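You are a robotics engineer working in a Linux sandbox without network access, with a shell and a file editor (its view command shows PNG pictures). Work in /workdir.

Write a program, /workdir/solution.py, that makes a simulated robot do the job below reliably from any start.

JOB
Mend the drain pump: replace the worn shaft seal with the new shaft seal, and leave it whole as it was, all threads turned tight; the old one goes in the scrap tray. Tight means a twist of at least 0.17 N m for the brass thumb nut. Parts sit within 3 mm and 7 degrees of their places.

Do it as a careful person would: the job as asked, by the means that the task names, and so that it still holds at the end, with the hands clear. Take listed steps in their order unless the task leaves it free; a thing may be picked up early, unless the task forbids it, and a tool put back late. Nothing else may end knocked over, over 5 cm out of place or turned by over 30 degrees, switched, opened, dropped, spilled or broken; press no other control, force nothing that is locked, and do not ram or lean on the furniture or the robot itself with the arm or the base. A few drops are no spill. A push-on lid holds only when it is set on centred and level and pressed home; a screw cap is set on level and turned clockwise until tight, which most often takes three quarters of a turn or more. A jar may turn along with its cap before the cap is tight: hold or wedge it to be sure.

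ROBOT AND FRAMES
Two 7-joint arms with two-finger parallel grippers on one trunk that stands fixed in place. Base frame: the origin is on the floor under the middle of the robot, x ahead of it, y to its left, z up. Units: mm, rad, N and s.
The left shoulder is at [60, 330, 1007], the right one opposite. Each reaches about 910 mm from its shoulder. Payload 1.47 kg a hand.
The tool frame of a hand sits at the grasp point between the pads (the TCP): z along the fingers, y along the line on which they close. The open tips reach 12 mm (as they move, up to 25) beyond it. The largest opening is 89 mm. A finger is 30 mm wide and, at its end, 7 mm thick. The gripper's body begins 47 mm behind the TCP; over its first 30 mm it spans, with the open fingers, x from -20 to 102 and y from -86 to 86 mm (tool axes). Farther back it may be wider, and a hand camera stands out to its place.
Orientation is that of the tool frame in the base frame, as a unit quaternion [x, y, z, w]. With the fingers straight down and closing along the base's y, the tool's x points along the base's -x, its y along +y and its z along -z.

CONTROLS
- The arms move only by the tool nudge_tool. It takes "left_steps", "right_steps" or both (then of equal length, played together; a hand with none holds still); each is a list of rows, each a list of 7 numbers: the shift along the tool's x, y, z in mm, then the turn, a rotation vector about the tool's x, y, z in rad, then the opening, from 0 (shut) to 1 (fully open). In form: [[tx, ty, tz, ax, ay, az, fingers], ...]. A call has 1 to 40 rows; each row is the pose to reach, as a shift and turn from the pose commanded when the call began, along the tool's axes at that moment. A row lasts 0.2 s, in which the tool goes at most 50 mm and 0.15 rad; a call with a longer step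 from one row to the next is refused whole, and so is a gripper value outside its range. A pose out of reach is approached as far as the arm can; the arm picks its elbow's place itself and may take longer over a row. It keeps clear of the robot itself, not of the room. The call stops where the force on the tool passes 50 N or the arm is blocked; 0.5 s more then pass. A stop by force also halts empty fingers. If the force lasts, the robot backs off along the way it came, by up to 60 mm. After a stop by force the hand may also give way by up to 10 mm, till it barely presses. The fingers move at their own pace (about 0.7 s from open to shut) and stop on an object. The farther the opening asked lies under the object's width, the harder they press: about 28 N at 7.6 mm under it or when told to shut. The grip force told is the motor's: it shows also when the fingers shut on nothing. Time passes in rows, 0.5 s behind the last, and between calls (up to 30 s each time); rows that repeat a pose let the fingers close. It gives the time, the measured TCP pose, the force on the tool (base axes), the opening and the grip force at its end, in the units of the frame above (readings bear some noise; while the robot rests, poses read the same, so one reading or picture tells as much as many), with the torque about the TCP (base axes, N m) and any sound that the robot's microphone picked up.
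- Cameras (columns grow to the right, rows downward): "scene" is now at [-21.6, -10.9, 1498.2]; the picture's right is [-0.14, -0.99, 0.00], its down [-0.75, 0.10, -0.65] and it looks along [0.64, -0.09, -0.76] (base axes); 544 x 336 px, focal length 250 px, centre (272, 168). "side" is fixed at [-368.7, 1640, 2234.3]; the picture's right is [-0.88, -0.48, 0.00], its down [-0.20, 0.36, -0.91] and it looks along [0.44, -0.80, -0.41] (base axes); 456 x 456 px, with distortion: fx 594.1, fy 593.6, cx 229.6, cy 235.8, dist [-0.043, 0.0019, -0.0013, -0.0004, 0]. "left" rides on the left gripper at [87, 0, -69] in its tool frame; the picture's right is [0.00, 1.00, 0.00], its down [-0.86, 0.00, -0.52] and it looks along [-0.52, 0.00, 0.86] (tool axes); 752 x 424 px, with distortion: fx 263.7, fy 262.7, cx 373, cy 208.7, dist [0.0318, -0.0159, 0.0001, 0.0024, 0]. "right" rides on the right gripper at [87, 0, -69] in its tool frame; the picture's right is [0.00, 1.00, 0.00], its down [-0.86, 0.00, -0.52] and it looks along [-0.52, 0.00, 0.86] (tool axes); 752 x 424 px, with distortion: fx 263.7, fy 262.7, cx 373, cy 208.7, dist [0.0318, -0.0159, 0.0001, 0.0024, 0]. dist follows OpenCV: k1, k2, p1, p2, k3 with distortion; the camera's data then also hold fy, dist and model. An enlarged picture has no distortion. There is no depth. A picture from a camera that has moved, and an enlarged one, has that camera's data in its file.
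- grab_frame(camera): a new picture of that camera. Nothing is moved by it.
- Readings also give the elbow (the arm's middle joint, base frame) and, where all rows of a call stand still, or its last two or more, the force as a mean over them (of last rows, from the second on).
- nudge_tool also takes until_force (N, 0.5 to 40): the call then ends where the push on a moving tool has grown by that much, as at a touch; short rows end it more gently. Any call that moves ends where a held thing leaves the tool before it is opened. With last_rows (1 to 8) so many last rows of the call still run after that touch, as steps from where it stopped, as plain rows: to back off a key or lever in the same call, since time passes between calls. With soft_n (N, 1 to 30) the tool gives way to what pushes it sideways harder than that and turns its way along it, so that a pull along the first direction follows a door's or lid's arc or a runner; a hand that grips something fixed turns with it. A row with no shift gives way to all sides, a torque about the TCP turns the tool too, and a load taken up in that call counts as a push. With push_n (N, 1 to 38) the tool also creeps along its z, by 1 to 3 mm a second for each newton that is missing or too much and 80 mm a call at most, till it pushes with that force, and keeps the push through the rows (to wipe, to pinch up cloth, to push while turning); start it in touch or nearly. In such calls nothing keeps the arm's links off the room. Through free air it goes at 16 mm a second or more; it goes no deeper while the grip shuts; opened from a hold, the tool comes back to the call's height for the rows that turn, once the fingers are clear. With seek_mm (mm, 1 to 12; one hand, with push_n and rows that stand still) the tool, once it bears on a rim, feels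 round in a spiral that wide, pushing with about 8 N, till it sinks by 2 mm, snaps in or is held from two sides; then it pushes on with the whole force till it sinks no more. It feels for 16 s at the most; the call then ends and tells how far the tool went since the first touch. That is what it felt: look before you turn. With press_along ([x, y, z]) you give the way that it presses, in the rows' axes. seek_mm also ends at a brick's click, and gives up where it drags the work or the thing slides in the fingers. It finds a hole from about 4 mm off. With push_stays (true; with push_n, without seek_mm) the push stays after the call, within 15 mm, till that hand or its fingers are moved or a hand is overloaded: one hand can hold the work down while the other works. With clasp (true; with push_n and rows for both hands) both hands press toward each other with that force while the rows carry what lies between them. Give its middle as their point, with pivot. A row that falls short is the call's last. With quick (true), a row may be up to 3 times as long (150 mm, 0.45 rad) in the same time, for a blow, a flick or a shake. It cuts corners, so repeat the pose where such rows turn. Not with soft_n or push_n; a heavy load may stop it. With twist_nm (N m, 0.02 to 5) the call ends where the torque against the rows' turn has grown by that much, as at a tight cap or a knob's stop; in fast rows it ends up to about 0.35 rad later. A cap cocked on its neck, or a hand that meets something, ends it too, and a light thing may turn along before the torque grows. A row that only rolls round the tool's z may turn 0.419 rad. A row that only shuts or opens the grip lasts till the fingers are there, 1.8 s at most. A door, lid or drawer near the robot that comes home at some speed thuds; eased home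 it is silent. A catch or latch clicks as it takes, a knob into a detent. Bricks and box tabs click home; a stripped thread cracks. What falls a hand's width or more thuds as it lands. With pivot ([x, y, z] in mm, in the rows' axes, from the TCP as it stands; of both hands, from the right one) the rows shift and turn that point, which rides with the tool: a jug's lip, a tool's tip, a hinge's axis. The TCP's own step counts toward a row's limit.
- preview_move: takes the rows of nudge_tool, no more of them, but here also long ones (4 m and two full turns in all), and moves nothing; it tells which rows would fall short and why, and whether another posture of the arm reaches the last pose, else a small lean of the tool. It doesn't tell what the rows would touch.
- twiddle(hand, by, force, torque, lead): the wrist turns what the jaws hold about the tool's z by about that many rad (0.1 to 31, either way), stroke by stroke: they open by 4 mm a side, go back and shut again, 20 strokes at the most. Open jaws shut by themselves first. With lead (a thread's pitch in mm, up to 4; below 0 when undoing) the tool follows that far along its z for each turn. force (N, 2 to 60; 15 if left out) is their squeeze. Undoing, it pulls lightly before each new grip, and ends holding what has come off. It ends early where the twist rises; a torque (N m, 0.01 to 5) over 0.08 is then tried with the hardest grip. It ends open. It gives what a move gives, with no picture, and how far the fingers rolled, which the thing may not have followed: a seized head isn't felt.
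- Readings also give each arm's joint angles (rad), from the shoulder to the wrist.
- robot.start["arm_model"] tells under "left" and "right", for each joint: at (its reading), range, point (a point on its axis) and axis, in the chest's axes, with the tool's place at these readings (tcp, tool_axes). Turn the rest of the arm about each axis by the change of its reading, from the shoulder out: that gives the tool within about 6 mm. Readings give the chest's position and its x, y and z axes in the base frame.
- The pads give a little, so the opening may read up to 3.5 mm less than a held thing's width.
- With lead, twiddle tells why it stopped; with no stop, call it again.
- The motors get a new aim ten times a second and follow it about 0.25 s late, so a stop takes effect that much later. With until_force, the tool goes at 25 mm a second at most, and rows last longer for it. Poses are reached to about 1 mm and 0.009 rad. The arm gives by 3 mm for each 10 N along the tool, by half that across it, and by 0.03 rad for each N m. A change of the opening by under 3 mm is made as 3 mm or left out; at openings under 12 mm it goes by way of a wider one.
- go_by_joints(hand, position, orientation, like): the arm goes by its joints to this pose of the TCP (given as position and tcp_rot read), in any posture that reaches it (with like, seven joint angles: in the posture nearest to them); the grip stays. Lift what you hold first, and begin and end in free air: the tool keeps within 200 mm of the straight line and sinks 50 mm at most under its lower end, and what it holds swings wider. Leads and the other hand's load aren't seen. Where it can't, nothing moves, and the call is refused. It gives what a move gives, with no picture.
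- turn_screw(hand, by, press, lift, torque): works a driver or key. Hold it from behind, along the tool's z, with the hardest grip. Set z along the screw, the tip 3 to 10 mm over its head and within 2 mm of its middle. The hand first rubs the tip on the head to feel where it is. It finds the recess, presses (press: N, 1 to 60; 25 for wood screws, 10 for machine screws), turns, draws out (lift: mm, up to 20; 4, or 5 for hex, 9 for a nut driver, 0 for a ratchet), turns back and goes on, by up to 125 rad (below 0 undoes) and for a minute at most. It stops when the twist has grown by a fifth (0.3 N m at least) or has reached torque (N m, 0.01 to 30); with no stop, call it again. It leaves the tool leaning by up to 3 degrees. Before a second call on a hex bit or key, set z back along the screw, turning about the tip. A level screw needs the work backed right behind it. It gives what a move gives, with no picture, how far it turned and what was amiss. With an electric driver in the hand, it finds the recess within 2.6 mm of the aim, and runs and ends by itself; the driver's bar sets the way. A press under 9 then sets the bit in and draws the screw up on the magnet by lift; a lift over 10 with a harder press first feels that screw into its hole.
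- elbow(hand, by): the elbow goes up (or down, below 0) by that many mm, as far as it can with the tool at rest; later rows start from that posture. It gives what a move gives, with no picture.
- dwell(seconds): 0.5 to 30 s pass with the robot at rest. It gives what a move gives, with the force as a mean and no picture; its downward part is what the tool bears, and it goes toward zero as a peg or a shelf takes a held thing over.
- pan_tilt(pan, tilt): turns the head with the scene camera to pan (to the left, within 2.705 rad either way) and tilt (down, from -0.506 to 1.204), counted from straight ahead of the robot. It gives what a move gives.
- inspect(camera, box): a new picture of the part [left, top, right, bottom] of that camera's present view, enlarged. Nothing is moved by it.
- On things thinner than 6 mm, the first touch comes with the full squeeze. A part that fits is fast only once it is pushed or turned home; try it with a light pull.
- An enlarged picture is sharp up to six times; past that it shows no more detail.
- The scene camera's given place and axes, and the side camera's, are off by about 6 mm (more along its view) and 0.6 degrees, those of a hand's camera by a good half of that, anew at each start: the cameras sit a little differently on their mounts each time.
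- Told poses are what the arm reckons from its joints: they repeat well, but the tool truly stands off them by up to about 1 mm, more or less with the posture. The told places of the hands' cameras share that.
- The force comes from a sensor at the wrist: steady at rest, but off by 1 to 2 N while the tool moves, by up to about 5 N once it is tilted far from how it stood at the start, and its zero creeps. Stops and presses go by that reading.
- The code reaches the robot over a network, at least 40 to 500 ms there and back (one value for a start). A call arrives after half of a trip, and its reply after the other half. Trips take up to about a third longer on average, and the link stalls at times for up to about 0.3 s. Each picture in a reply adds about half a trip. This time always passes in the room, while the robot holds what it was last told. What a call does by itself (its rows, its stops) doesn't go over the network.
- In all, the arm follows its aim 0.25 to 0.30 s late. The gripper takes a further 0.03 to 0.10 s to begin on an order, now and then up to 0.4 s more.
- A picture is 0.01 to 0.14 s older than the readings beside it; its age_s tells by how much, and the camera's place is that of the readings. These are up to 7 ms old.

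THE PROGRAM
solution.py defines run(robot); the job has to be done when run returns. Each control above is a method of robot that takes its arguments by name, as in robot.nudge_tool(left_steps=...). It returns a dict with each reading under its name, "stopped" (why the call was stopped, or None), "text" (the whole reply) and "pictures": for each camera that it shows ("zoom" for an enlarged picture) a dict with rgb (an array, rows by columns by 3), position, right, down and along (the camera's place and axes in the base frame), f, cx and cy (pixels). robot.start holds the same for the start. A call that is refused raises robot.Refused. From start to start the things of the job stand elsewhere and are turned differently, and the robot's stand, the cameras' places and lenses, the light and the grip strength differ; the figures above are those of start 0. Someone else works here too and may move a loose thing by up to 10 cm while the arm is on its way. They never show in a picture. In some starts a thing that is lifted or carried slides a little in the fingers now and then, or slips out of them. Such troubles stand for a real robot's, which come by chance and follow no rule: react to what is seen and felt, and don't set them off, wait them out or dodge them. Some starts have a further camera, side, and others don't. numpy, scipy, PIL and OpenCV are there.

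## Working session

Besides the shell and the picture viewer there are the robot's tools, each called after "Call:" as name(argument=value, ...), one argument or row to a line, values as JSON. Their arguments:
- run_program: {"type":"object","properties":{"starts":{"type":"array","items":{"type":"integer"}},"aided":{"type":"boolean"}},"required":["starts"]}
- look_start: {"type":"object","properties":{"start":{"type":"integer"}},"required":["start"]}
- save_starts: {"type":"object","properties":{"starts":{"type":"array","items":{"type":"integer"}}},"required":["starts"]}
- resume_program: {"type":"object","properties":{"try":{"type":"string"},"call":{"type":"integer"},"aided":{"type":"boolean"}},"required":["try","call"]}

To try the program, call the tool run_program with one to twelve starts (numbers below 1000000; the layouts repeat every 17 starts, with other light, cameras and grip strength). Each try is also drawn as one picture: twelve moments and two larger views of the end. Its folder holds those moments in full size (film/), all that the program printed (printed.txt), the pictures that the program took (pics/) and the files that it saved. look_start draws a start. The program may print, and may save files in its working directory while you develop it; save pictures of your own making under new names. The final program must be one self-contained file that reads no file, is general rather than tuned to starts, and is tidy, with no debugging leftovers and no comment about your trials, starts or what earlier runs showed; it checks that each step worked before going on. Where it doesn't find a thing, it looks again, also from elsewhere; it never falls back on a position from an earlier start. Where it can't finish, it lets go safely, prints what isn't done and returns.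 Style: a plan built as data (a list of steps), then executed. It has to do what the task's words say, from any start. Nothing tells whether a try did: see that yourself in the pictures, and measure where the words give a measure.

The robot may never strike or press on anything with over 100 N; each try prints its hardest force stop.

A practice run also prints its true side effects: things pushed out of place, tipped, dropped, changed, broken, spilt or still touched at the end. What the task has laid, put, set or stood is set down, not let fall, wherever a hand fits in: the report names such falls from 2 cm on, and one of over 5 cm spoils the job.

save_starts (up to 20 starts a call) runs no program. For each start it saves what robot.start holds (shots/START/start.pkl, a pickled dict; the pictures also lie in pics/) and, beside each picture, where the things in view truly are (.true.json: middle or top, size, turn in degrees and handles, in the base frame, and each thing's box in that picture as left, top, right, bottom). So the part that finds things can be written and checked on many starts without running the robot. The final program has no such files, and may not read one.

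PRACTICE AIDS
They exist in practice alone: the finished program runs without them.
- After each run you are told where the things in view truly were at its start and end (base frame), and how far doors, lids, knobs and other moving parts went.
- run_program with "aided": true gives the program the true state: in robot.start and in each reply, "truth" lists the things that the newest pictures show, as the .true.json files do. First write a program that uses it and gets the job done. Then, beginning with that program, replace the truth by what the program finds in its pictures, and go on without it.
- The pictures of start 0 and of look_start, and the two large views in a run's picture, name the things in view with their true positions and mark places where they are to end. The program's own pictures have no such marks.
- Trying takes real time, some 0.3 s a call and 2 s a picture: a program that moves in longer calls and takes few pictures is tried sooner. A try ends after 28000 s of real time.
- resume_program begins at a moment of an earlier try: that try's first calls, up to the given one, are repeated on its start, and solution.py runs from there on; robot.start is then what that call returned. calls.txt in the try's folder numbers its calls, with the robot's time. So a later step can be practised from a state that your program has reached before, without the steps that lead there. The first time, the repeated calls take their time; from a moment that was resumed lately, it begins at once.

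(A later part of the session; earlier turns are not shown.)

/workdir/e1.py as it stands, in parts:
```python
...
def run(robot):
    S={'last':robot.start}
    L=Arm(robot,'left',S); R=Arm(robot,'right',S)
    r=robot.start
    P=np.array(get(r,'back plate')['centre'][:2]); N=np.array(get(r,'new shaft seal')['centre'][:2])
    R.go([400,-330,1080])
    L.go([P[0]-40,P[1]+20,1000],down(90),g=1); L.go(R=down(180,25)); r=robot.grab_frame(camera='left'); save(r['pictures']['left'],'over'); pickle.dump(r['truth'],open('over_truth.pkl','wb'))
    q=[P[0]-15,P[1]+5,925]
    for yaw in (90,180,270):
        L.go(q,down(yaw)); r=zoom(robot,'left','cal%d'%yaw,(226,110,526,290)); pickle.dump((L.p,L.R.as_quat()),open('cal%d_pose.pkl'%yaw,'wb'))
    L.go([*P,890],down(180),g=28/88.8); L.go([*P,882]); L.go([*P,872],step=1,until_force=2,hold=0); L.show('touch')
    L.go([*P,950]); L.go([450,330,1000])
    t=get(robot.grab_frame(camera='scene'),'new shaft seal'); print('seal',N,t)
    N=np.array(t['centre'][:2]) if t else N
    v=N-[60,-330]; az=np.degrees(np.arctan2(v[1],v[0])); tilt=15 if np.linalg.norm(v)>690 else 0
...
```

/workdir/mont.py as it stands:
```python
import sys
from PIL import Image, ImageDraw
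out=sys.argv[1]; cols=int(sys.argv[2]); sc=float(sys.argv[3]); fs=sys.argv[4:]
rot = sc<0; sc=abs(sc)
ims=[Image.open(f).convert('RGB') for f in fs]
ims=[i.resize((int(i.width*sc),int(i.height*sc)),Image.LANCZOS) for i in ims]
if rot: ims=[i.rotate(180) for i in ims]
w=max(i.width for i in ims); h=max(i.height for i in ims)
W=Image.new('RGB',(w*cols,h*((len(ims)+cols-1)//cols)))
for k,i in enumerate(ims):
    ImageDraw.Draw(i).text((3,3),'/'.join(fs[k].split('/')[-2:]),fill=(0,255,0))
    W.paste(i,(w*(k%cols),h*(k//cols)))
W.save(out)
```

```bash
cd /workdir && cat runs/016_start0/log.txt | sed 's/  */ /g' | sed 's/the commanded pose.*//' | cut -c1-230
```

```text
grip 687.0 cmd [639.2 80.8 858.5] p [639.3 81.2 858.2] F [-0.52 -0.02 -0.8 ] T [-0.01 -0.13 0.03] w 24.8 ff 28.1 j7 1.497 []
thr 0.10 689.9 cmd [639.4 81.3 858. ] p [639.4 81.3 858. ] F [-1.4 0.7 -0.6] T [-0.09 -0.09 -0.01] w 24.3 ff 27.6 j7 1.377 ['stopped in row 7 (left hand): the torque grew by the amount asked; 
 [([657.0, 31.0, 825.0], -90.0, 2), ([639.0, 81.0, 840.0], -85.0, 0), ([662.0, 31.0, 792.0], -90.0, 0)]
grip 693.6 cmd [639.4 81.3 858. ] p [639.4 81.3 858.1] F [-0.64 0.25 -0.51] T [-0.03 -0.05 0. ] w 24.8 ff 28.0 j7 1.501 []
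thr 0.15 694.6 cmd [639.5 81.4 858. ] p [639.5 81.4 858. ] F [-0.8 0.5 -0.6] T [-0.03 -0.13 -0.14] w 24.8 ff 28.7 j7 1.489 ['stopped in row 3 (left hand): the torque grew by the amount asked; 
 [([657.0, 31.0, 825.0], -90.0, 2), ([639.0, 81.0, 840.0], -84.0, 0), ([662.0, 31.0, 792.0], -90.0, 0)]
grip 698.2 cmd [639.5 81.4 858. ] p [639.6 81.4 858.1] F [-0.6 -0.14 -0.64] T [-0.01 -0.11 0. ] w 24.8 ff 28.6 j7 1.501 []
thr 0.20 701.4 cmd [639.9 81.5 858. ] p [639.9 81.5 858. ] F [-0.2 0.1 -1. ] T [-0.03 0. 0.03] w 24.0 ff 27.6 j7 1.361 ['stopped in row 8 (left hand): the torque grew by the amount asked; 
 [([657.0, 31.0, 825.0], -90.0, 2), ([639.0, 81.0, 840.0], -84.0, 0), ([662.0, 31.0, 792.0], -90.0, 0)]
grip 705.1 cmd [639.9 81.5 858. ] p [639.8 81.6 857.8] F [-0.31 0.1 -0.61] T [ 0.04 -0.04 0. ] w 24.8 ff 27.3 j7 1.503 []
thr 0.25 709.0 cmd [640.4 81.7 857.8] p [640.4 81.7 857.8] F [-0.4 0. -0.8] T [-0.01 -0.09 -0.03] w 24.0 ff 28.5 j7 1.325 ['stopped in row 10 (left hand): the torque grew by the amount asked; 
 [([657.0, 31.0, 825.0], -90.0, 2), ([639.0, 81.0, 840.0], -85.0, 0), ([662.0, 31.0, 792.0], -90.0, 0)]
grip 712.6 cmd [640.4 81.7 857.8] p [640.4 82. 857.8] F [-0.87 0.41 -0.76] T [-0.02 -0.05 0. ] w 24.8 ff 27.8 j7 1.501 []
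thr 0.30 719.5 cmd [640.8 81.7 857.8] p [640.8 81.7 857.8] F [-0.7 0.4 -0.8] T [-0.02 -0.1 -0.1 ] w 24.3 ff 27.8 j7 1.222 ['stopped in row 16 (left hand): the torque grew by the amount asked; 
 [([657.0, 31.0, 825.0], -90.0, 2), ([639.0, 81.0, 840.0], -89.0, 0), ([662.0, 31.0, 792.0], -90.0, 0)]
grip 723.1 cmd [640.8 81.7 857.8] p [640.8 82.1 858.2] F [-1.89 1.29 -0.2 ] T [ 0.03 -0.08 -0.01] w 24.8 ff 27.9 j7 1.497 []
thr 0.40 735.8 cmd [640.8 81.7 857.8] p [641. 80.6 858.1] F [-0.4 -3.1 -0.7] T [ 0.05 -0.07 0.04] w 24.8 ff 27.4 j7 0.705 []
thr 0.40 746.8 cmd [640.8 81.7 857.8] p [639.5 80.4 858. ] F [-3. -3.5 -0.8] T [-0.05 0.06 0.21] w 24.0 ff 28.0 j7 -0.082 []
 [([657.0, 32.0, 825.0], -90.0, 2), ([639.0, 81.0, 840.0], -107.0, 0), ([662.0, 31.0, 792.0], -90.0, 0)]
grip 751.5 cmd [640.8 81.7 857.8] p [640.1 82.1 857.9] F [-1.92 1.13 -0.25] T [ 0.04 -0.03 0.05] w 24.0 ff 28.1 j7 1.485 []
thr 0.50 764.1 cmd [640.8 81.7 857.8] p [640.9 81.1 857.9] F [-0.4 -2.9 -0.7] T [-0.04 -0.09 0.29] w 24.3 ff 27.9 j7 0.693 []
thr 0.50 772.7 cmd [640.8 81.7 857.8] p [639.7 80.5 857.4] F [-3.7 -2.9 -0.6] T [-0.02 -0.13 0.2 ] w 24.8 ff 27.6 j7 -0.105 []
 [([657.0, 32.0, 825.0], -90.0, 2), ([639.0, 81.0, 840.0], -120.0, 1), ([662.0, 31.0, 792.0], -90.0, 0)]
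grip 777.0 cmd [640.8 81.7 857.8] p [640.4 82.1 858. ] F [-2.54 1.9 -0.21] T [ 0.04 -0.05 0. ] w 24.8 ff 27.9 j7 1.496 []
thr 0.70 786.4 cmd [640.8 81.7 857.8] p [640.8 81.1 857.8] F [-0.2 -2.4 -0.6] T [-0.02 -0.06 0.17] w 24.3 ff 27.5 j7 0.698 []
thr 0.70 795.0 cmd [640.8 81.7 857.8] p [639.8 80.4 857.6] F [-2.9 -2.2 -0.8] T [-0.09 -0.06 0.29] w 24.8 ff 27.5 j7 -0.096 []
 [([657.0, 32.0, 825.0], -90.0, 2), ([639.0, 81.0, 840.0], -128.0, 1), ([662.0, 31.0, 792.0], -90.0, 0)]
twiddle 809.9 cmd [639.7 80.3 857.5] p [639.7 80.3 857.5] F [-0.86 -0.07 -0.88] T [-0.01 -0.18 0. ] w 37.1 ff 0.0 j7 -0.471 ['stopped: the twist at the wrist rose to the torque asked for']
 [([657.0, 32.0, 826.0], -90.0, 2), ([639.0, 81.0, 840.0], -128.0, 1), ([662.0, 31.0, 792.0], -90.0, 0)]
```

```bash
cd /workdir && python3 -c "
import pickle,numpy as np
st=pickle.load(open('shots/0/start.pkl','rb'))
print([k for k in st]); 
import pprint; pprint.pprint(st['arm_model'],width=200,compact=True)
for k,v in st['pictures'].items(): print(k,{a:(b if a!='rgb' else b.shape) for a,b in v.items()})
v=pickle.load(open('runs/012_start1/cal90.pkl','rb')); print({a:(b if a!='rgb' else b.shape) for a,b in v.items()})
for s in range(17):
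    st=pickle.load(open(f'shots/{s}/start.pkl','rb')); print(s,st['chest position'],st['left_position'],st['right_position'],st['head pan, tilt'],np.round(st['left_joint angles'],1),np.round(st['right_joint angles'],1))
" | cut -c1-330
```

```text
['stopped', 'text', 'time', 'left_position', 'left_tcp_rot', 'left_contact_force', 'left_ft_torque', 'left_grip_width', 'left_finger_force', 'left_joint angles', 'left_elbow', 'right_position', 'right_tcp_rot', 'right_contact_force', 'right_ft_torque', 'right_grip_width', 'right_finger_force', 'right_joint angles', 'right_elbow'
{'left': {'at': [0.6538, -0.35483, -0.25447, 2.02912, -0.08849, 1.45752, -2.71695],
          'axis': [[0.0, 0.0, -1.0], [0.6082, 0.7938, 0.0], [0.2757, -0.2113, -0.9377], [0.4012, 0.9118, -0.0875], [-0.9053, 0.4092, 0.1135], [0.4119, 0.9112, 0.0004], [0.0003, -0.0005, 1.0]],
          'point': [[60.0, 330.0, 0.0], [60.0, 330.0, 0.0], [-20.8, 391.9, 274.8], [25.1, 373.4, 292.4], [346.0, 235.9, 330.2], [346.0, 235.9, 330.2], [415.2, 204.6, 233.2]],
          'range': [[-3.05433, 3.05433], [-2.02458, 2.05949], [-3.05433, 3.05433], [-0.05236, 3.15905], [-3.05433, 3.05433], [-1.65806, 3.10669], [-3.05433, 3.05433]],
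          'slides': [False, False, False, False, False, False, False],
          'tcp': [415.1, 204.7, 83.4],
          'tool_axes': [[-1.0, 0.0, 0.0003], [0.0, 1.0, 0.0005], [-0.0003, 0.0005, -1.0]]},
 'right': {'at': [1.01124, -0.41207, -0.34592, 2.01795, -0.13422, 1.51285, -2.44241],
           'axis': [[0.0, 0.0, 1.0], [-0.8475, 0.5308, 0.0], [-0.2126, -0.3394, 0.9163], [-0.6324, 0.7626, 0.1358], [0.7636, 0.6433, -0.0564], [-0.6442, 0.7649, 0.0022], [-0.0002, 0.0026, -1.0]],
           'point': [[60.0, -330.0, 0.0], [60.0, -330.0, 0.0], [-2.3, -429.4, 268.5], [36.8, -400.5, 288.3], [308.4, -185.5, 345.6], [308.4, -185.5, 345.6], [366.6, -136.3, 248.7]],
           'range': [[-3.05433, 3.05433], [-2.02458, 2.05949], [-3.05433, 3.05433], [-0.05236, 3.15905], [-3.05433, 3.05433], [-1.65806, 3.10669], [-3.05433, 3.05433]],
           'slides': [False, False, False, False, False, False, False],
           'tcp': [366.5, -135.9, 98.9],
           'tool_axes': [[-1.0, -0.0008, 0.0002], [-0.0008, 1.0, 0.0026], [-0.0002, 0.0026, -1.0]]}}
scene {'position': array([ -21.6,  -10.9, 1498.2]), 'right': array([-0.1352, -0.9908,  0.    ]), 'down': array([-0.7542,  0.1029, -0.6485]), 'along': array([ 0.6426, -0.0877, -0.7612]), 'f': 250.5, 'cx': 272.0, 'cy': 168.0, 'age_s': 0.038, 'rgb': (336, 544, 3)}
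right {'position': array([ 279.6, -136.7, 1174.2]), 'right': array([-5.0e-04,  1.0e+00,  1.4e-03]), 'down': array([ 8.560e-01, -4.000e-04,  5.169e-01]), 'along': array([ 0.5169,  0.0015, -0.856 ]), 'f': 263.7, 'cx': 373.0, 'cy': 208.7, 'fy': 262.7, 'dist': array([ 0.0318, -0.0159,  0.0001,  0.0024,  0.    ]), 'model': 'radial', 
left {'position': array([ 330.2,  203.7, 1160. ]), 'right': array([ 2.e-04,  1.e+00, -4.e-04]), 'down': array([ 0.8559, -0.    ,  0.5173]), 'along': array([ 5.173e-01, -4.000e-04, -8.559e-01]), 'f': 263.7, 'cx': 373.0, 'cy': 208.7, 'fy': 262.7, 'dist': array([ 0.0318, -0.0159,  0.0001,  0.0024,  0.    ]), 'model': 'radial', 'age
side {'position': array([-368.7, 1640. , 2234.3]), 'right': array([-0.8751, -0.484 ,  0.    ]), 'down': array([-0.198 ,  0.3579, -0.9125]), 'along': array([ 0.4416, -0.7985, -0.409 ]), 'f': 594.1, 'cx': 229.6, 'cy': 235.8, 'fy': 593.6, 'dist': array([-0.043 ,  0.0019, -0.0013, -0.0004,  0.    ]), 'model': 'radial', 'age_s': 0.07
{'position': array([699.1,  49.9, 995.4]), 'right': array([-1.0e+00, -6.0e-04,  2.3e-03]), 'down': array([6.000e-04, 8.576e-01, 5.143e-01]), 'along': array([-0.0022,  0.5143, -0.8576]), 'f': 616.1, 'cx': 370.4, 'cy': 230.5, 'age_s': 0.042, 'rgb': (421, 752, 3)}
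0 [0.1, -0.0, 1007.1] [415.3, 204.4, 1090.3] [366.3, -136.1, 1105.8] [-0.136, 0.866] [ 0.7 -0.4 -0.3  2.  -0.1  1.5 -2.7] [ 1.  -0.4 -0.3  2.  -0.1  1.5 -2.4]
1 [-0.1, -0.0, 1007.1] [392.5, 247.0, 1099.9] [444.8, -127.8, 1059.7] [-0.045, 0.819] [ 0.8 -0.5 -0.4  2.1 -0.2  1.5 -2.7] [ 0.8 -0.2 -0.3  1.9 -0.1  1.4 -2.6]
2 [0.3, -0.0, 1007.1] [383.4, 78.3, 1075.0] [426.0, -282.4, 1100.7] [-0.422, 0.688] [ 0.7 -0.2 -0.   2.  -0.   1.4 -2.5] [ 1.5 -0.8 -0.9  2.  -0.6  1.7 -2.4]
3 [-0.1, -0.2, 1006.8] [410.8, 341.1, 1036.3] [460.1, -44.5, 1021.0] [0.145, 0.86] [-1.  -0.7  0.8  2.2  0.4  1.4  2.7] [ 0.4  0.   0.2  1.8 -0.   1.3 -2.5]
4 [0.0, 0.0, 1007.2] [387.5, 254.1, 1107.2] [436.9, -152.6, 1032.8] [0.169, 0.901] [ 0.8 -0.5 -0.4  2.1 -0.2  1.6 -2.7] [ 1.2 -0.3 -0.6  2.1 -0.2  1.3 -2.6]
5 [0.1, -0.0, 1007.0] [453.9, 247.9, 1017.7] [437.2, -152.3, 1040.1] [0.105, 0.874] [ 0.9 -0.3 -0.6  2.2 -0.2  1.3 -2.8] [ 1.2 -0.3 -0.6  2.1 -0.2  1.3 -2.6]
6 [-0.1, 0.0, 1006.8] [376.3, 109.7, 1088.1] [477.6, -335.7, 1022.7] [-0.239, 0.887] [ 0.9 -0.3 -0.2  2.  -0.1  1.4 -2.5] [ 1.2 -0.5 -1.   2.1 -0.4  1.3 -2.8]
7 [-0.1, 0.1, 1006.8] [387.0, 253.5, 1065.2] [437.9, -152.0, 1041.9] [0.051, 0.817] [ 1.2 -0.7 -0.7  2.2 -0.4  1.5 -2.5] [ 1.2 -0.3 -0.6  2.  -0.2  1.3 -2.6]
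8 [0.2, 0.2, 1007.1] [446.1, 293.0, 1028.3] [438.4, -147.9, 1062.6] [0.077, 0.838] [ 1.5 -0.8 -1.   2.1 -0.7  1.5 -2.4] [ 1.1 -0.3 -0.6  2.  -0.1  1.4 -2.6]
9 [-0.0, 0.2, 1007.0] [347.8, 179.6, 1111.1] [432.6, -164.6, 1023.8] [0.077, 0.803] [ 1.1 -0.6 -0.4  2.1 -0.2  1.6 -2.4] [ 1.4 -0.4 -0.9  2.1 -0.3  1.3 -2.4]
10 [0.3, -0.1, 1007.1] [406.7, 220.7, 1077.5] [437.5, -150.9, 1016.3] [-0.162, 0.895] [ 1.2 -0.5 -0.7  2.1 -0.3  1.5 -2.5] [ 1.2 -0.3 -0.6  2.1 -0.2  1.2 -2.6]
11 [0.1, -0.0, 1006.9] [417.6, 274.0, 1084.7] [460.2, -52.1, 1006.0] [-0.204, 0.667] [ 0.9 -0.5 -0.6  2.1 -0.2  1.5 -2.7] [ 0.5  0.   0.1  1.9 -0.   1.2 -2.5]
12 [-0.1, -0.0, 1007.0] [428.2, 175.7, 1046.1] [415.4, -204.2, 1075.8] [-0.159, 0.833] [ 0.7 -0.3 -0.3  2.1 -0.1  1.3 -2.7] [ 1.4 -0.6 -0.8  2.1 -0.4  1.5 -2.4]
13 [0.0, 0.1, 1007.2] [393.5, 243.1, 1069.0] [440.6, -140.8, 1048.0] [0.302, 0.918] [ 1.2 -0.6 -0.7  2.2 -0.4  1.5 -2.5] [ 1.1 -0.2 -0.6  2.  -0.1  1.3 -2.6]
14 [-0.1, -0.0, 1007.1] [345.1, 307.7, 1106.9] [385.3, -69.0, 1079.1] [0.171, 0.895] [ 1.  -0.8 -0.5  2.2 -0.4  1.7 -2.6] [ 0.7 -0.2  0.   1.9  0.   1.4 -2.5]
15 [0.0, -0.1, 1007.0] [418.2, 198.4, 1072.7] [433.2, -162.2, 1041.3] [0.016, 0.801] [ 0.7 -0.3 -0.3  2.1 -0.1  1.4 -2.7] [ 1.4 -0.4 -0.9  2.1 -0.3  1.4 -2.5]
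16 [-0.0, -0.2, 1006.9] [402.9, 227.6, 1034.3] [436.0, -154.6, 1034.5] [0.045, 0.859] [ 0.6 -0.4 -0.3  2.2 -0.1  1.3 -2.7] [ 1.5 -0.4 -0.9  2.1 -0.3  1.3 -2.5]
```

```bash
cd /workdir && python3 mont.py tmp/m1.png 3 0.68 runs/010_start0/cover_parked.png runs/010_start0/cover_held.png runs/009_start0/parked0.png runs/009_start0/held0.png runs/011_start0/cap_parked.png runs/011_start0/cap_held.png runs/011_start0/seal_parked.png runs/011_start0/seal_up.png runs/011_start0/imp_up.png runs/011_start0/plate_up.png runs/012_start2/held0_0.png runs/011_start0/in5b.png
```

```text
(no output)
```

View /workdir/tmp/m1.png

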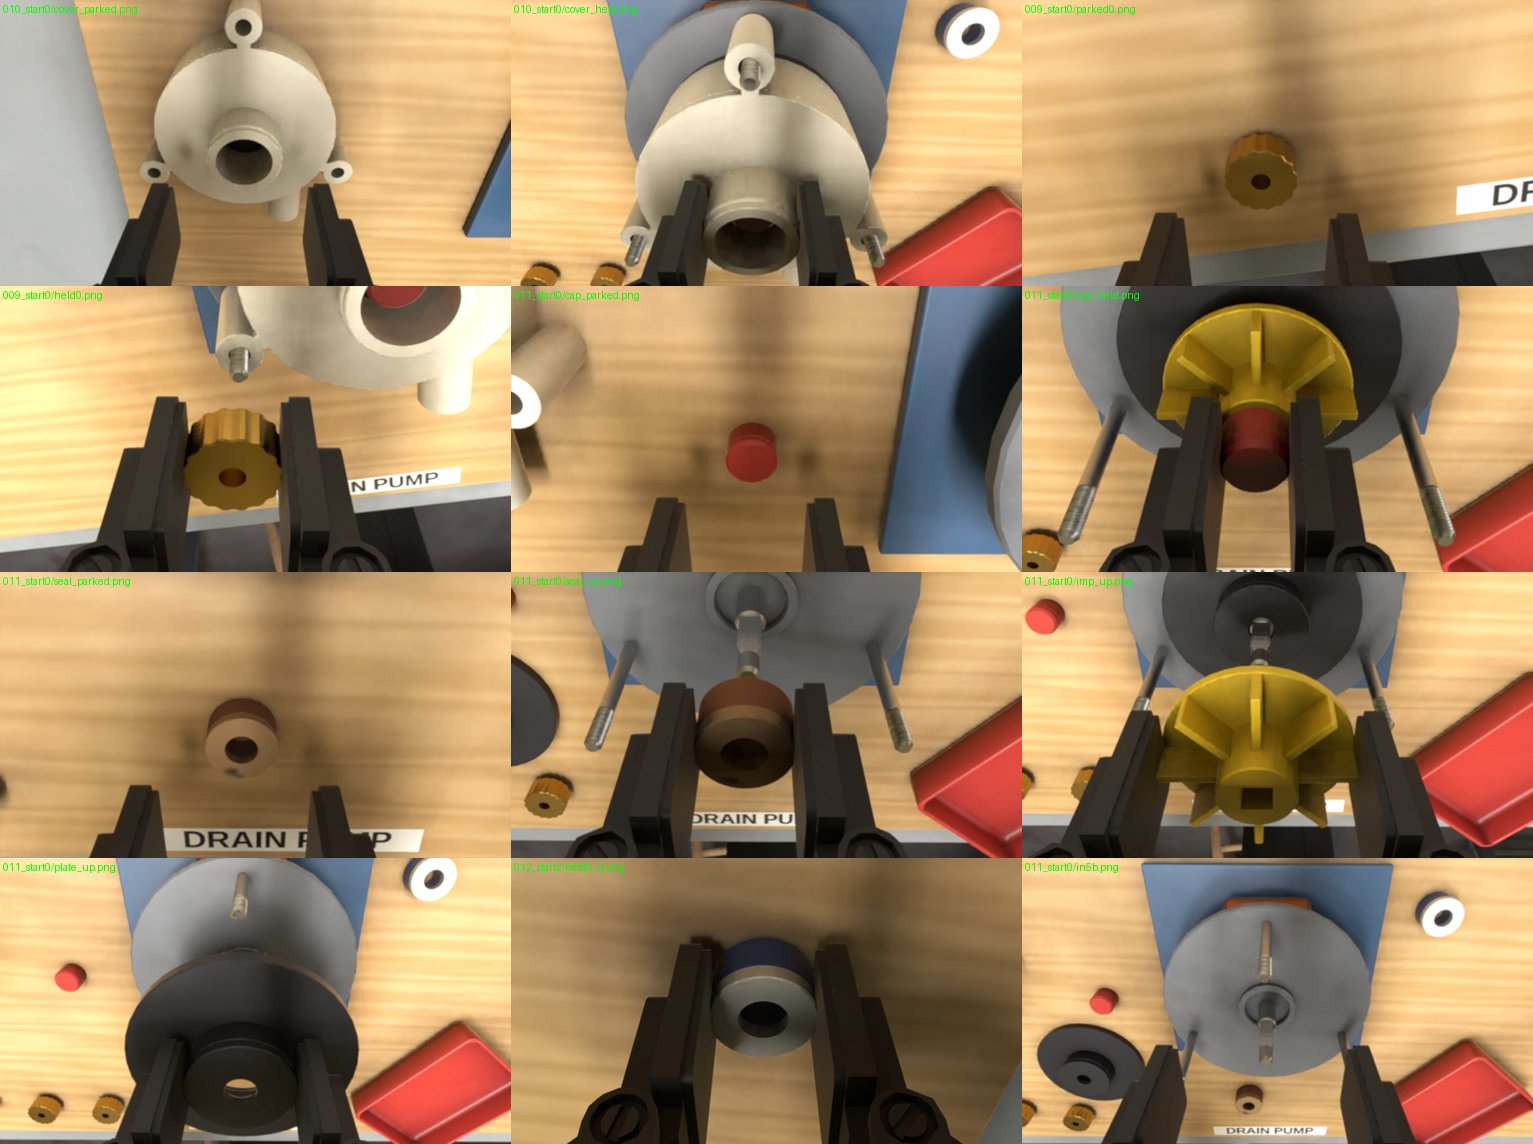

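```bash
mkdir -p /workdir/src && cd /workdir && cat > src/a_head.py <<'EOF'
"""Mend the drain pump: strip it, swap the shaft seal, and build it up again.

The left hand does all the work on the pump. The right hand holds the loose
pump down while push fits are pulled off, and carries the seals where the left
cannot reach. Lengths are in mm, forces in N and angles in degrees.
"""
from dataclasses import dataclass

import cv2
import numpy as np
from scipy.optimize import least_squares
from scipy.spatial.transform import Rotation

UP = np.array([0.0, 0.0, 1.0])


class Trouble(Exception):
    """A step did not work."""


class Slipped(Trouble):
    """The part in the hand has left the fingers."""


def spun(angle):
    return Rotation.from_euler("z", angle, degrees=True)


def wrap(angle, period=360.0):
    return (angle + period / 2) % period - period / 2


def heading(angle):
    return np.array([np.cos(np.radians(angle)), np.sin(np.radians(angle)), 0.0])


def bearing(vector):
    return float(np.degrees(np.arctan2(vector[1], vector[0])))


def gap(a, b):
    """Level distance between two points."""
    return float(np.hypot(a[0] - b[0], a[1] - b[1]))


def at_height(point, z):
    return np.array([point[0], point[1], z], float)


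@dataclass
class Place:
    """Where an upright thing stands: the middle of its foot, and its turn."""
    foot: np.ndarray
    yaw: float = 0.0

    def point(self, x=0.0, y=0.0, z=0.0):
        return self.foot + spun(self.yaw).apply([x, y, z])

EOF
cat > src/c_see.py <<'EOF'

# ---------------------------------------------------------------- seeing

class View:
    """A picture with its camera; mount is that camera's error on its hand."""

    def __init__(self, picture, tool=None, mount=None):
        self.picture, self.tool = picture, tool
        self.rgb = np.asarray(picture["rgb"], np.float32)
        self.origin, self.axes = self.camera(mount)

    def camera(self, mount):
        origin = np.array(self.picture["position"], float)
        axes = np.array([self.picture[k] for k in ("right", "down", "along")], float)
        if mount is None:
            return origin, axes
        twist = Rotation.from_rotvec(self.tool.apply(mount[3:]), degrees=True)
        return origin + self.tool.apply(mount[:3]), twist.apply(axes)

    def pixels(self, points):
        c = (points - self.origin) @ self.axes.T
        depth = np.maximum(c[..., 2], 1.0)
        x, y = np.clip(c[..., 0] / depth, -2, 2), np.clip(c[..., 1] / depth, -2, 2)
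        k1, k2, p1, p2, k3 = self.picture.get("dist", np.zeros(5))
        r2 = x * x + y * y
        radial = 1 + r2 * (k1 + r2 * (k2 + r2 * k3))
        u = x * radial + 2 * p1 * x * y + p2 * (r2 + 2 * x * x)
        v = y * radial + p1 * (r2 + 2 * y * y) + 2 * p2 * x * y
        f = self.picture["f"]
        return u * f + self.picture["cx"], v * self.picture.get("fy", f) + self.picture["cy"]

    def colours(self, points):
        """The colour seen at each point of a 2-D array of points; NaN outside."""
        u, v = self.pixels(points)
        return cv2.remap(self.rgb, (u - 0.5).astype(np.float32), (v - 0.5).astype(np.float32),
                         cv2.INTER_LINEAR, borderValue=(np.nan,) * 3)

    def plan(self, middle, half, step):
        """The level square round middle as if seen from above, indexed [x, y]."""
        ticks = np.arange(-half, half + 1) * step
        x, y = np.meshgrid(ticks, ticks, indexing="ij")
        return self.colours(np.dstack([x, y, np.zeros_like(x)]) + middle)


def posed(outline, place, view):
    """The points and normals of an outline that the camera can see at a place."""
    points = place.foot + spun(place.yaw).apply(outline[:, :3])
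    normals = spun(place.yaw).apply(outline[:, 3:6])
    facing = np.sum((view.origin - points) * normals, axis=1) > 15
    seen = facing | (outline[:, 6] == 0)
    return points[seen], normals[seen]


def edges_near(view, points, normals, reach):
    """For each point, how far along its normal the picture's edge lies, and how clear it is."""
    ticks = np.linspace(-reach, reach, 17)
    line = points[:, None] + ticks[:, None] * normals[:, None]
    across = np.cross(UP, normals)[:, None]
    profile = np.mean([view.colours(line + s * across) for s in (-0.5, 0, 0.5)], axis=0)
    slope = np.linalg.norm(np.gradient(profile, ticks, axis=1), axis=2)
    slope[np.isnan(slope).any(axis=1)] = 0
    k = 1 + np.argmax((slope * np.exp(-(ticks / reach) ** 2))[:, 1:-1], axis=1)
    before, peak, after = (slope[np.arange(len(k)), k + i] for i in (-1, 0, 1))
    shift = np.clip(0.5 * (after - before) / np.maximum(2 * peak - before - after, 1e-6), -1, 1)
    clear = (peak >= before) & (peak >= after)
    return ticks[k] + shift * reach / 8, clear * peak ** 2 / (peak ** 2 + 12.0 ** 2)


def fit(view, outline, place, turns=False):
    """Settle an outline on the picture's edges; gives the place and the share that fits."""
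    for reach in (3.0, 2.0, 1.5, 1.2):
        points, normals = posed(outline, place, view)
        offsets, clarity = edges_near(view, points, normals, reach)
        lever = np.cross(points - place.foot, normals)[:, 2] * np.radians(1)
        design = np.column_stack([normals[:, :2], lever * turns])
        change = np.zeros(3)
        for _ in range(5):
            weights = clarity / (1 + ((offsets - design @ change) / (reach / 4)) ** 2)
            weighted = design.T * weights
            change = np.linalg.solve(weighted @ design + 0.01 * np.eye(3), weighted @ offsets)
        place = Place(place.foot + [change[0], change[1], 0], place.yaw + change[2])
    return place, float(np.mean(clarity * (np.abs(offsets - design @ change) < 0.7)))


def search(view, outline, near, radius, yaws, count=1):
    """The places within radius of near where the outline meets most edges, best first."""
    step = 1.0 if radius > 15 else 0.5
    inner = int(radius / step)
    margin = int(np.linalg.norm(outline[:, :2], axis=1).max() / step) + 2
    size = 2 * inner + 1
    strength = {}
    for z in np.unique(outline[:, 2]):
        plan = cv2.GaussianBlur(view.plan(near + z * UP, inner + margin, step), (5, 5), 0.7 / step)
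        gx, gy = (np.nan_to_num(g) for g in np.gradient(plan, step, axis=(0, 1)))
        slopes = [np.linalg.norm(gx * c + gy * s, axis=2) for c, s, _ in map(heading, np.arange(8) * 22.5)]
        slopes = [s / (s + 10) for s in slopes]
        strength[z] = [slopes[i] - 0.7 * slopes[i - 4] for i in range(8)]
    best, best_yaw = np.full((size, size), -1.0), np.zeros((size, size))
    for yaw in yaws:
        points, normals = posed(outline, Place(near, yaw), view)
        score = np.zeros((size, size), np.float32)
        for point, normal in zip(points - near, normals):
            i, j = np.round(point[:2] / step).astype(int) + margin
            level = min(strength, key=lambda z: abs(z - point[2]))
            score += strength[level][round(bearing(normal) / 22.5) % 8][i:i + size, j:j + size]
        score /= len(points)
        best_yaw[score > best] = yaw
        best = np.maximum(best, score)
    places = []
    for _ in range(count):
        i, j = np.unravel_index(np.argmax(best), best.shape)
        places.append(Place(near + np.array([i - inner, j - inner, 0]) * step, best_yaw[i, j]))
        cv2.circle(best, (int(j), int(i)), int(6 / step), -1.0, -1)
    return places


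def calibrate(views, outline, place):
    """The camera's mounting error and the pump's place that reconcile views from several sides."""
    mount = np.zeros(6)
    places = [fit(v, outline, search(v, outline, place.foot, 12, [place.yaw])[0], True)[0] for v in views]
    for reach in (2.0, 1.5, 1.2):
        sightings = []
        for view, seen_at in zip(views, places):
            points, normals = posed(outline, seen_at, view)
            offsets, clarity = edges_near(view, points, normals, reach)
            rays = (points + offsets[:, None] * normals - view.origin) @ view.axes.T
            own = spun(-seen_at.yaw).apply(points - seen_at.foot)
            sightings.append((view, rays, own, spun(-seen_at.yaw).apply(normals), clarity))

        def misfit(x):
            foot, misses = at_height(x[6:8], place.foot[2]), [x[:3] / 8, x[3:6] / 0.8]
            for view, rays, own, normals, clarity in sightings:
                origin, axes = view.camera(x[:6])
                rays, points = rays @ axes, foot + spun(x[8]).apply(own)
                hits = origin + rays * ((points[:, 2] - origin[2]) / rays[:, 2])[:, None]
                misses.append(clarity * np.sum((hits - points) * spun(x[8]).apply(normals), axis=1))
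            return np.concatenate(misses)

        x = np.concatenate([mount, place.foot[:2], [place.yaw]])
        x = least_squares(misfit, x, loss="soft_l1", f_scale=0.5).x
        x = least_squares(misfit, x, loss="cauchy", f_scale=0.3).x
        mount, place = x[:6], Place(at_height(x[6:8], place.foot[2]), x[8])
        views = [View(v.picture, v.tool, mount) for v in views]
        places = [place] * len(views)
    return mount, place, views

EOF
cat > tmp/v1.py <<'EOF'
import sys,pickle
exec(open('src/a_head.py').read()); exec(open('src/c_see.py').read())
np.set_printoptions(precision=2,suppress=True,linewidth=200)
def ring(r,z,at=(0,0),side=0):
    n=np.array([heading(a) for a in np.linspace(0,360,int(np.clip(r*3,16,72)),endpoint=False)])
    return np.column_stack([n*r+[*at,z],n,np.full(len(n),side)])
def square(h,z,n=16,side=0):
    return np.array([[*(heading(a)*h+heading(a+90)*t+z*UP),*heading(a),side] for a in (0,90,180,270) for t in np.linspace(-.85*h,.85*h,n)])
ST=[(55,0),(-23,50),(-23,-50)]
G={'base':square(78,8),'flange':ring(68,48),'drum':ring(46,92),'neck':ring(17,114),'bore':ring(13,114)}
for i,s in enumerate(ST): G['nut%d'%i]=ring(12.2,108,s); G['hole%d'%i]=ring(3.3,108,s)
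def draw(view,outline,place,name):
    im=np.clip(view.rgb,0,255).astype(np.uint8)[...,::-1].copy()
    im=cv2.resize(im,None,fx=2,fy=2,interpolation=cv2.INTER_CUBIC)
    p,n=posed(outline,place,view); u,v=view.pixels(p)
    for a,b in zip(u,v): cv2.circle(im,(int(round(2*a-.5)),int(round(2*b-.5))),1,(0,255,0),-1)
    cv2.imwrite(name,im)
if __name__=='__main__':
  O=np.vstack(list(G.values()))
  for s in (1,2,4,5,6,7,8,9,10,11,12):
    d=f'runs/012_start{s}/'
    T=pickle.load(open(d+'over_truth.pkl','rb')); P=np.array([t for t in T if t['name']=='pump motor'][0]['centre'][:2])
    V=[View(pickle.load(open(d+f'cal{y}.pkl','rb')),Rotation.from_quat(pickle.load(open(d+f'cal{y}_pose.pkl','rb'))[1])) for y in (90,180,270)]
    m,pl,V=calibrate(V,O,Place(np.array([*P,740.])+[3,-3,0]))
    print(s,'mount',m,'err',pl.foot[:2]-P,round(pl.yaw,2),[round(fit(v,O,pl,True)[1],2) for v in V],np.array([fit(v,O,pl,True)[0].foot[:2]-pl.foot[:2] for v in V]).ravel())
    if s in(1,2,4):
      for k,g in G.items():
        out=[]
        for v in V:
            p,n=posed(g,pl,v); o,c=edges_near(v,p,n,2.0); ok=c>.5
            if ok.sum()>5: out.append('%5.2f(%2d)'%(np.median(o[ok]),ok.sum()))
        print('     ',k,out,np.array([fit(v,g,pl)[0].foot[:2]-pl.foot[:2] for v in V]).ravel())
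    if s==1: draw(V[0],O,pl,'tmp/d1.png')
EOF
time python3 tmp/v1.py
```

```text
1 mount [-0.92 -2.92 -1.69 -0.15 -0.15 -0.01] err [-0.07  3.44] 0.24 [0.58, 0.51, 0.59] [-0.11  0.02  0.16  0.17  0.02 -0.14]
      base ['-0.01(21)', ' 0.30(16)', '-0.16(24)'] [-0.2   0.48  0.03  0.33  0.04 -1.42]
      flange ['-0.14(13)', '-0.23(11)', '-0.29(11)'] [ 0.35 -0.07  0.56  0.12  1.01  1.  ]
      drum ['-0.02(61)', '-0.18(53)', ' 0.02(63)'] [-0.09 -0.07  0.29  0.21  0.03 -0.03]
      neck ['-0.07(45)', '-0.02(47)', '-0.03(50)'] [-0.29  0.24  0.45 -0.21  0.19 -0.05]
      bore ['-0.08(39)', '-0.13(39)', '-0.10(39)'] [-0.02  0.13  0.1   0.13  0.11 -0.39]
      nut0 [' 0.01(34)', ' 0.03(34)'] [ 0.13 -0.18  0.    0.   -0.01  0.02]
      hole0 ['-0.04(16)', '-0.11(14)'] [ 0.02 -0.05  0.    0.    0.33 -0.26]
      nut1 ['-0.05(35)', ' 0.01(34)', '-0.11(23)'] [-0.21 -0.11  0.06  0.11 -0.18 -0.15]
      hole1 ['-0.00(16)', '-0.09(15)', ' 0.01(15)'] [-0.34  0.15 -0.28  0.13 -0.24 -0.26]
      nut2 ['-0.34(19)', ' 0.14(28)', '-0.10(34)'] [-0.38 -0.38  0.12  0.38 -0.14 -0.42]
      hole2 ['-0.15(12)', '-0.01(16)', '-0.16(15)'] [-0.34  0.   -0.09  0.23 -0.32 -0.39]
2 mount [ 0.1  -3.93  5.42  0.14 -0.05  0.  ] err [-1.7   0.07] 0.09 [0.6, 0.52, 0.64] [-0.04  0.01  0.02 -0.01 -0.02  0.01]
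      base ['-0.18(17)', '-0.18(20)', '-0.19(19)'] [ 0.09  0.1  -0.32 -0.2   0.15  0.3 ]
      flange ['-0.24( 9)', '-0.55(12)', ' 0.35(15)'] [ 0.6   0.34  0.11  0.74 -0.08 -2.41]
      drum ['-0.01(68)', '-0.05(56)', ' 0.01(62)'] [ 0.02 -0.1   0.23  0.02 -0.    0.1 ]
      neck ['-0.09(50)', ' 0.02(47)', '-0.13(50)'] [-0.11  0.05  0.28 -0.2  -0.03  0.21]
      bore ['-0.06(39)', '-0.05(39)', '-0.05(39)'] [ 0.03  0.16 -0.04  0.    0.06 -0.13]
      nut0 ['-0.06(32)', '-0.01(35)'] [ 0.1  -0.03  0.36 -0.5  -0.06  0.2 ]
      hole0 ['-0.02(16)', '-0.04(16)'] [ 0.21  0.03  0.    0.    0.25 -0.14]
      nut1 ['-0.01(33)', '-0.12(34)', '-0.25(34)'] [-0.2  -0.06 -0.35  0.01 -0.1  -0.04]
      hole1 [' 0.02(13)', '-0.08(15)', '-0.14(16)'] [-0.24  0.29 -0.3   0.05 -0.22 -0.02]
      nut2 ['-0.28(20)', '-0.02(31)', '-0.20(33)'] [-0.47 -0.48 -0.16  0.09 -0.21 -0.27]
      hole2 [' 0.04(10)', '-0.04(14)', '-0.13(16)'] [-0.34  0.02 -0.46 -0.02 -0.33 -0.3 ]
4 mount [ 3.66  2.59 -4.56 -0.03 -0.05 -0.  ] err [1.36 0.99] -0.04 [0.69, 0.6, 0.69] [-0.02  0.01  0.04  0.03 -0.02 -0.07]
      base ['-0.19(25)', ' 0.00(27)', '-0.15(23)'] [-0.19 -1.3  -0.28  0.15 -0.04  1.17]
      flange [' 0.28(17)', '-0.09(20)', '-0.30(22)'] [-0.51 -0.04 -0.62 -1.02  0.32  0.15]
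      drum ['-0.06(69)', '-0.03(60)', ' 0.01(67)'] [ 0.03 -0.06  0.06  0.04 -0.    0.04]
      neck ['-0.11(48)', '-0.01(50)', '-0.09(50)'] [-0.1   0.17  0.42 -0.27 -0.    0.17]
      bore ['-0.04(39)', '-0.04(39)', '-0.04(38)'] [ 0.07  0.03  0.03  0.01  0.02 -0.14]
      nut0 ['-0.12(35)', '-0.73( 7)', '-0.11(33)'] [ 0.21 -0.12  0.79 -0.08 -0.05  0.21]
      hole0 [' 0.02(16)', ' 0.01(16)'] [ 0.09 -0.02  0.    0.    0.16 -0.08]
      nut1 [' 0.02(34)', ' 0.03(36)', '-0.25(34)'] [-0.15  0.02 -0.18  0.05 -0.16 -0.1 ]
      hole1 [' 0.00(16)', ' 0.01(15)', '-0.16(16)'] [-0.25  0.22 -0.46  0.04 -0.34 -0.1 ]
      nut2 ['-0.27(25)', ' 0.04(35)', '-0.36(35)'] [-0.3  -0.29 -0.07  0.22 -0.22 -0.41]
      hole2 ['-0.09(16)', ' 0.00(16)', '-0.06(16)'] [-0.16  0.   -0.35  0.02 -0.32 -0.33]
5 mount [ 4.8   0.66 -2.75 -0.04 -0.35 -0.05] err [ 0.38 -1.29] -0.3 [0.65, 0.58, 0.69] [-0.09 -0.02  0.09  0.08  0.03 -0.08]
6 mount [-2.76  0.9   1.52 -0.25 -0.05 -0.01] err [-0.73  1.38] 0.08 [0.34, 0.23, 0.39] [ 0.02 -0.03 -0.4   0.23  0.06 -0.2 ]
7 mount [-1.15  1.15 -3.3  -0.03 -0.31 -0.04] err [0.57 1.01] 0.16 [0.63, 0.55, 0.65] [ 0.05  0.01 -0.05 -0.06 -0.02  0.06]
8 mount [-1.78  1.62 -0.92  0.    0.05 -0.03] err [-0.51 -2.13] 0.01 [0.54, 0.48, 0.59] [-0.02  0.05  0.13 -0.04 -0.03 -0.02]
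9 mount [-3.95 -1.42 -2.04  0.19 -0.05  0.01] err [-0.5   2.23] 0.17 [0.38, 0.33, 0.4] [-0.29 -0.23 -0.43  0.4   0.44 -0.33]
10 mount [ 0.21 -0.8  -1.69 -0.22  0.33  0.04] err [1.36 0.86] -0.11 [0.66, 0.58, 0.69] [-0.07  0.06  0.19 -0.02 -0.08 -0.07]
11 mount [-0.81 -0.85 -4.61 -0.31 -0.19 -0.  ] err [ 1.28 -0.89] -0.07 [0.62, 0.55, 0.67] [ 0.03 -0.02  0.01  0.03  0.02 -0.02]
12 mount [-1.18 -0.08  4.67 -0.43 -0.13  0.01] err [-1.76 -0.19] 0.03 [0.58, 0.49, 0.6] [-0.03 -0.03  0.02  0.06  0.01 -0.05]
real	0m10.739s
user	0m11.453s
sys	0m1.627s
```

```bash
cd /workdir && for s in 1 2 4 5 7 8 9 10 11 12; do echo "-- $s: $(grep -h 'carry 4' runs/012_start$s/printed.txt | sed 's/.*array(\(\[[^]]*\]\)).*/\1/' | tr '\n' ' ') $(grep -h '^touch' runs/012_start$s/printed.txt | cut -c1-90)"; done; python3 -c "
import pickle
for s in (1,9):
    for t in pickle.load(open(f'runs/012_start{s}/over_truth.pkl','rb')): print(s,t['name'],t.get('centre'),t['yaw'])
    for y in (90,180,270): print(pickle.load(open(f'runs/012_start{s}/cal{y}_pose.pkl','rb')), pickle.load(open(f'runs/012_start{s}/cal{y}.pkl','rb'))['position'])
"
```

```text
-- 1: [-4.85, -0.46, 30.23] [-5.32, -0.04, 30.11] [-1.84,  0.41, 25.3 ]  touch t 26.9 p [714.7 129.4 878.9] e [   0.1   -0.2 -179.9] F [ 0.1 -0.6  0.6] T [0.09 0.0
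-- 2: [ 0.43, -0.25, 22.1 ] [ 1.7,  0.1, 21.4] [ 1.48, -0.23, 21.6 ]  touch t 24.5 p [664.9 -20.  878.7] e [  -0.1    0.  -180. ] F [-0.2 -0.2  0.3] T [0.04 0. 
-- 4: [ 0.17,  0.04, 21.6 ] [ 0.55,  0.38, 22.5 ] [ 1.04, -0.26, 21.6 ]  touch t 28.0 p [615.4 129.3 878.6] e [   0.     0.  -179.9] F [-0.2  0.1  0.3] T [0.   0.0
-- 5: [-0.15,  0.07, 22.2 ] [-0.08, -0.91, 21.2 ] [ 1.03, -0.35, 21.9 ]  touch t 25.8 p [664.7 129.3 879.4] e [   0.1   -0.2 -179.8] F [-0.6 -0.4  0.4] T [ 0.06 -0
-- 7: [-0.01, -0.59, 21.4 ] [ 0.14, -0.91, 21.5 ] [-0.44, -0.12, 21.9 ]  touch t 27.7 p [715.  130.6 878.3] e [  -0.1    0.  -179.7] F [-0.3  0.2  0.7] T [ 0.   -0
-- 8: [ 0.42, -0.09, 21.3 ] [ 0.67,  0.44, 21.5 ] [-0.72, -0.36, 21.7 ]  touch t 25.0 p [665.4 130.2 878.9] e [ -0.1  -0.1 179.9] F [-0.1 -0.2  0.5] T [ 0.03 -0.02
-- 9: [-0.08, -0.06, 21.5 ] [ 0.38, -0.45, 22.1 ] [-1.08, -0.01, 21.7 ]  touch t 26.4 p [714.9  79.8 875.5] e [   0.1   -0.  -179.8] F [ 0.2 -0.3  0.7] T [0.07 0.0
-- 10: [-0.68, -0.4 , 21.8 ] [-0.08, -0.39, 22.1 ]  touch t 29.0 p [665.3 129.9 878.7] e [  -0.1   -0.2 -180. ] F [0.  0.  0.5] T [0.01 0.03 0
-- 11: [ 0.36,  0.36, 21.4 ] [-0.  , -0.36, 22.1 ] [ 0.  ,  0.36, 22.5 ]  touch t 27.4 p [664.3 180.2 879.1] e [  -0.1   -0.1 -180. ] F [0.2 0.1 0.4] T [-0.03  0.01
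-- 12: [-0.02, -0.63, 21.9 ] [ 0.08, -0.6 , 21.4 ] [ 0.81, -0.64, 21.4 ]  touch t 25.8 p [665.   30.3 878.8] e [  -0.2   -0.2 -179.9] F [0.  0.4 0.3] T [-0.05 -0.01
1 new shaft seal [612.0, 18.0, 748.0] 170.0
1 back plate [715.0, 130.0, 798.0] -90.0
1 impeller [715.0, 130.0, 818.0] -90.0
1 pump cover [711.0, 130.0, 824.0] -90.0
1 impeller cap [715.0, 130.0, 835.0] -90.0
1 brass thumb nut [770.0, 130.0, 840.0] -90.0
1 brass thumb nut [692.0, 180.0, 840.0] -90.0
1 brass thumb nut [692.0, 80.0, 840.0] -90.0
1 scrap tray None -90.0
1 pump motor [715.0, 130.0, 792.0] -90.0
1 pump kit board [670.0, 130.0, 735.0] -90.0
1 scrap tray [760.0, -115.0, 752.0] -90.0
1 leaflet [1004.0, 89.0, 863.0] -90.0
(array([699.4, 134.8, 925.3]), array([ 0.70760456, -0.70660512,  0.00099944,  0.00199888])) [699.1  49.9 995.4]
(array([700.3, 134.5, 924.8]), array([0.999999, 0.      , 0.001   , 0.001   ])) [786.2 136.2 994.5]
(array([700.1, 134.9, 925.1]), array([0.70710643, 0.70710643, 0.        , 0.00100015])) [699.3 223.5 995. ]
9 new shaft seal [571.0, 19.0, 748.0] 105.0
9 back plate [715.0, 80.0, 798.0] -90.0
9 impeller [715.0, 80.0, 818.0] -90.0
9 pump cover [711.0, 80.0, 824.0] -90.0
9 impeller cap [715.0, 80.0, 835.0] -90.0
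9 brass thumb nut [770.0, 80.0, 840.0] -90.0
9 brass thumb nut [692.0, 130.0, 840.0] -90.0
9 brass thumb nut [692.0, 30.0, 840.0] -90.0
9 scrap tray None 63.0
9 pump motor [715.0, 80.0, 792.0] -90.0
9 pump kit board [670.0, 80.0, 735.0] -90.0
9 scrap tray [710.0, -113.0, 752.0] 63.0
9 leaflet [990.0, 132.0, 863.0] -92.0
(array([699.9,  85.7, 925.1]), array([-0.70660512,  0.70760456,  0.00199888, -0.00099944])) [ 7.018e+02 -7.000e-01  9.945e+02]
(array([700.1,  85. , 924.5]), array([ 0.9999975,  0.002    ,  0.       , -0.001    ])) [788.4  85.9 994.6]
(array([699.7,  85.2, 924.9]), array([0.70660547, 0.70760491, 0.00199888, 0.        ])) [700.8 172.2 994.6]
```

```bash
cd /workdir && cat > tmp/v2.py <<'EOF'
import pickle,numpy as np
from scipy.spatial.transform import Rotation
np.set_printoptions(precision=2,suppress=True,linewidth=200)
a=np.arcsin(0.5173); N=np.array([[0,1,0],[-np.cos(a),0,-np.sin(a)],[-np.sin(a),0,np.cos(a)]])
for s in (1,2,4,8,9,12):
    st=pickle.load(open(f'shots/{s}/start.pkl','rb'))
    L=[(st['pictures']['left'],(st['left_position'],st['left_tcp_rot']))]+[(pickle.load(open(f'runs/012_start{s}/cal{y}.pkl','rb')),pickle.load(open(f'runs/012_start{s}/cal{y}_pose.pkl','rb'))) for y in (90,180,270)]
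    for pic,(p,q) in L:
        R=Rotation.from_quat(q); d=pic['position']-p-R.apply([87,0,-69])
        A=np.array([pic[k] for k in ('right','down','along')]); w=Rotation.align_vectors(A,R.apply(N))[0].as_rotvec(degrees=True)
        print(s,'base',d,w,'  tool',R.inv().apply(d),R.inv().apply(w))
EOF
python3 tmp/v2.py
```

```text
1 base [-0.44  1.82  0.83] [ 0.02  0.07 -0.09]   tool [ 0.43  1.82 -0.83] [-0.02  0.07  0.09]
1 base [-0.52  1.81  0.73] [ 0.04  0.05 -0.05]   tool [-1.8   0.52 -0.74] [-0.05 -0.04  0.05]
1 base [-0.96  1.56  0.53] [ 0.11  0.06 -0.14]   tool [-0.96 -1.56 -0.53] [ 0.11 -0.06  0.14]
1 base [-0.7   1.5   1.02] [ 0.02 -0.03 -0.1 ]   tool [ 1.5  -0.7  -1.03] [-0.03  0.02  0.1 ]
2 base [-1.3  0.5  0.4] [-0.03  0.02 -0.01]   tool [ 1.3  0.5 -0.4] [0.03 0.02 0.01]
2 base [-1.55  0.59  0.75] [-0.14 -0.03  0.09]   tool [-0.59  1.56 -0.74] [ 0.03  0.14 -0.09]
2 base [-1.9   0.24  0.5 ] [ 0.02 -0.02  0.02]   tool [-1.9  -0.23 -0.5 ] [ 0.02  0.02 -0.02]
2 base [-1.46  0.1   0.32] [-0.05  0.08 -0.02]   tool [ 0.11 -1.46 -0.33] [ 0.08 -0.05  0.02]
4 base [ 1.66 -0.29  0.63] [-0.09  0.01 -0.11]   tool [-1.66 -0.29 -0.63] [0.09 0.01 0.12]
4 base [1.4  0.5  0.95] [-0.04  0.07  0.11]   tool [-0.51 -1.39 -0.96] [-0.07  0.04 -0.11]
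4 base [ 0.94 -0.64  0.93] [-0.09 -0.   -0.09]   tool [ 0.94  0.64 -0.93] [-0.09  0.    0.09]
4 base [ 1.5  -0.4   0.58] [-0.05 -0.03 -0.08]   tool [-0.4   1.5  -0.58] [-0.03 -0.05  0.08]
8 base [-0.3  -1.54  0.4 ] [-0.01 -0.05  0.05]   tool [ 0.3  -1.54 -0.4 ] [ 0.01 -0.05 -0.05]
8 base [-0.74 -1.11  0.85] [-0.04  0.03 -0.04]   tool [ 1.1   0.75 -0.85] [-0.03  0.04  0.04]
8 base [-0.9  -1.56  0.7 ] [-0.05 -0.05  0.07]   tool [-0.9   1.57 -0.7 ] [-0.05  0.05 -0.07]
8 base [-0.65 -1.9   0.6 ] [-0.08 -0.02  0.1 ]   tool [-1.9  -0.66 -0.6 ] [-0.02 -0.08 -0.1 ]
9 base [2.   0.54 0.5 ] [ 0.09  0.   -0.04]   tool [-2.    0.55 -0.5 ] [-0.09  0.    0.04]
9 base [1.73 0.7  0.52] [ 0.09 -0.08 -0.07]   tool [-0.7  -1.73 -0.53] [ 0.08 -0.09  0.07]
9 base [1.3  0.69 1.1 ] [ 0.02 -0.03 -0.07]   tool [ 1.3  -0.69 -1.1 ] [0.02 0.03 0.07]
9 base [1.42 0.2  0.45] [ 0.11  0.01 -0.1 ]   tool [ 0.19  1.42 -0.45] [0.01 0.11 0.1 ]
12 base [-1.5 -0.1  0.9] [ 0.07  0.04 -0.1 ]   tool [ 1.5 -0.1 -0.9] [-0.07  0.04  0.1 ]
12 base [-1.66  0.01  0.43] [ 0.1   0.01 -0.09]   tool [ 0.    1.66 -0.43] [-0.01 -0.1   0.09]
12 base [-1.96 -0.27  0.33] [ 0.03  0.04 -0.17]   tool [-1.96  0.27 -0.33] [ 0.03 -0.04  0.17]
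12 base [-1.58 -0.6   0.6 ] [ 0.03  0.   -0.12]   tool [-0.6  -1.58 -0.6 ] [0.   0.03 0.12]
```

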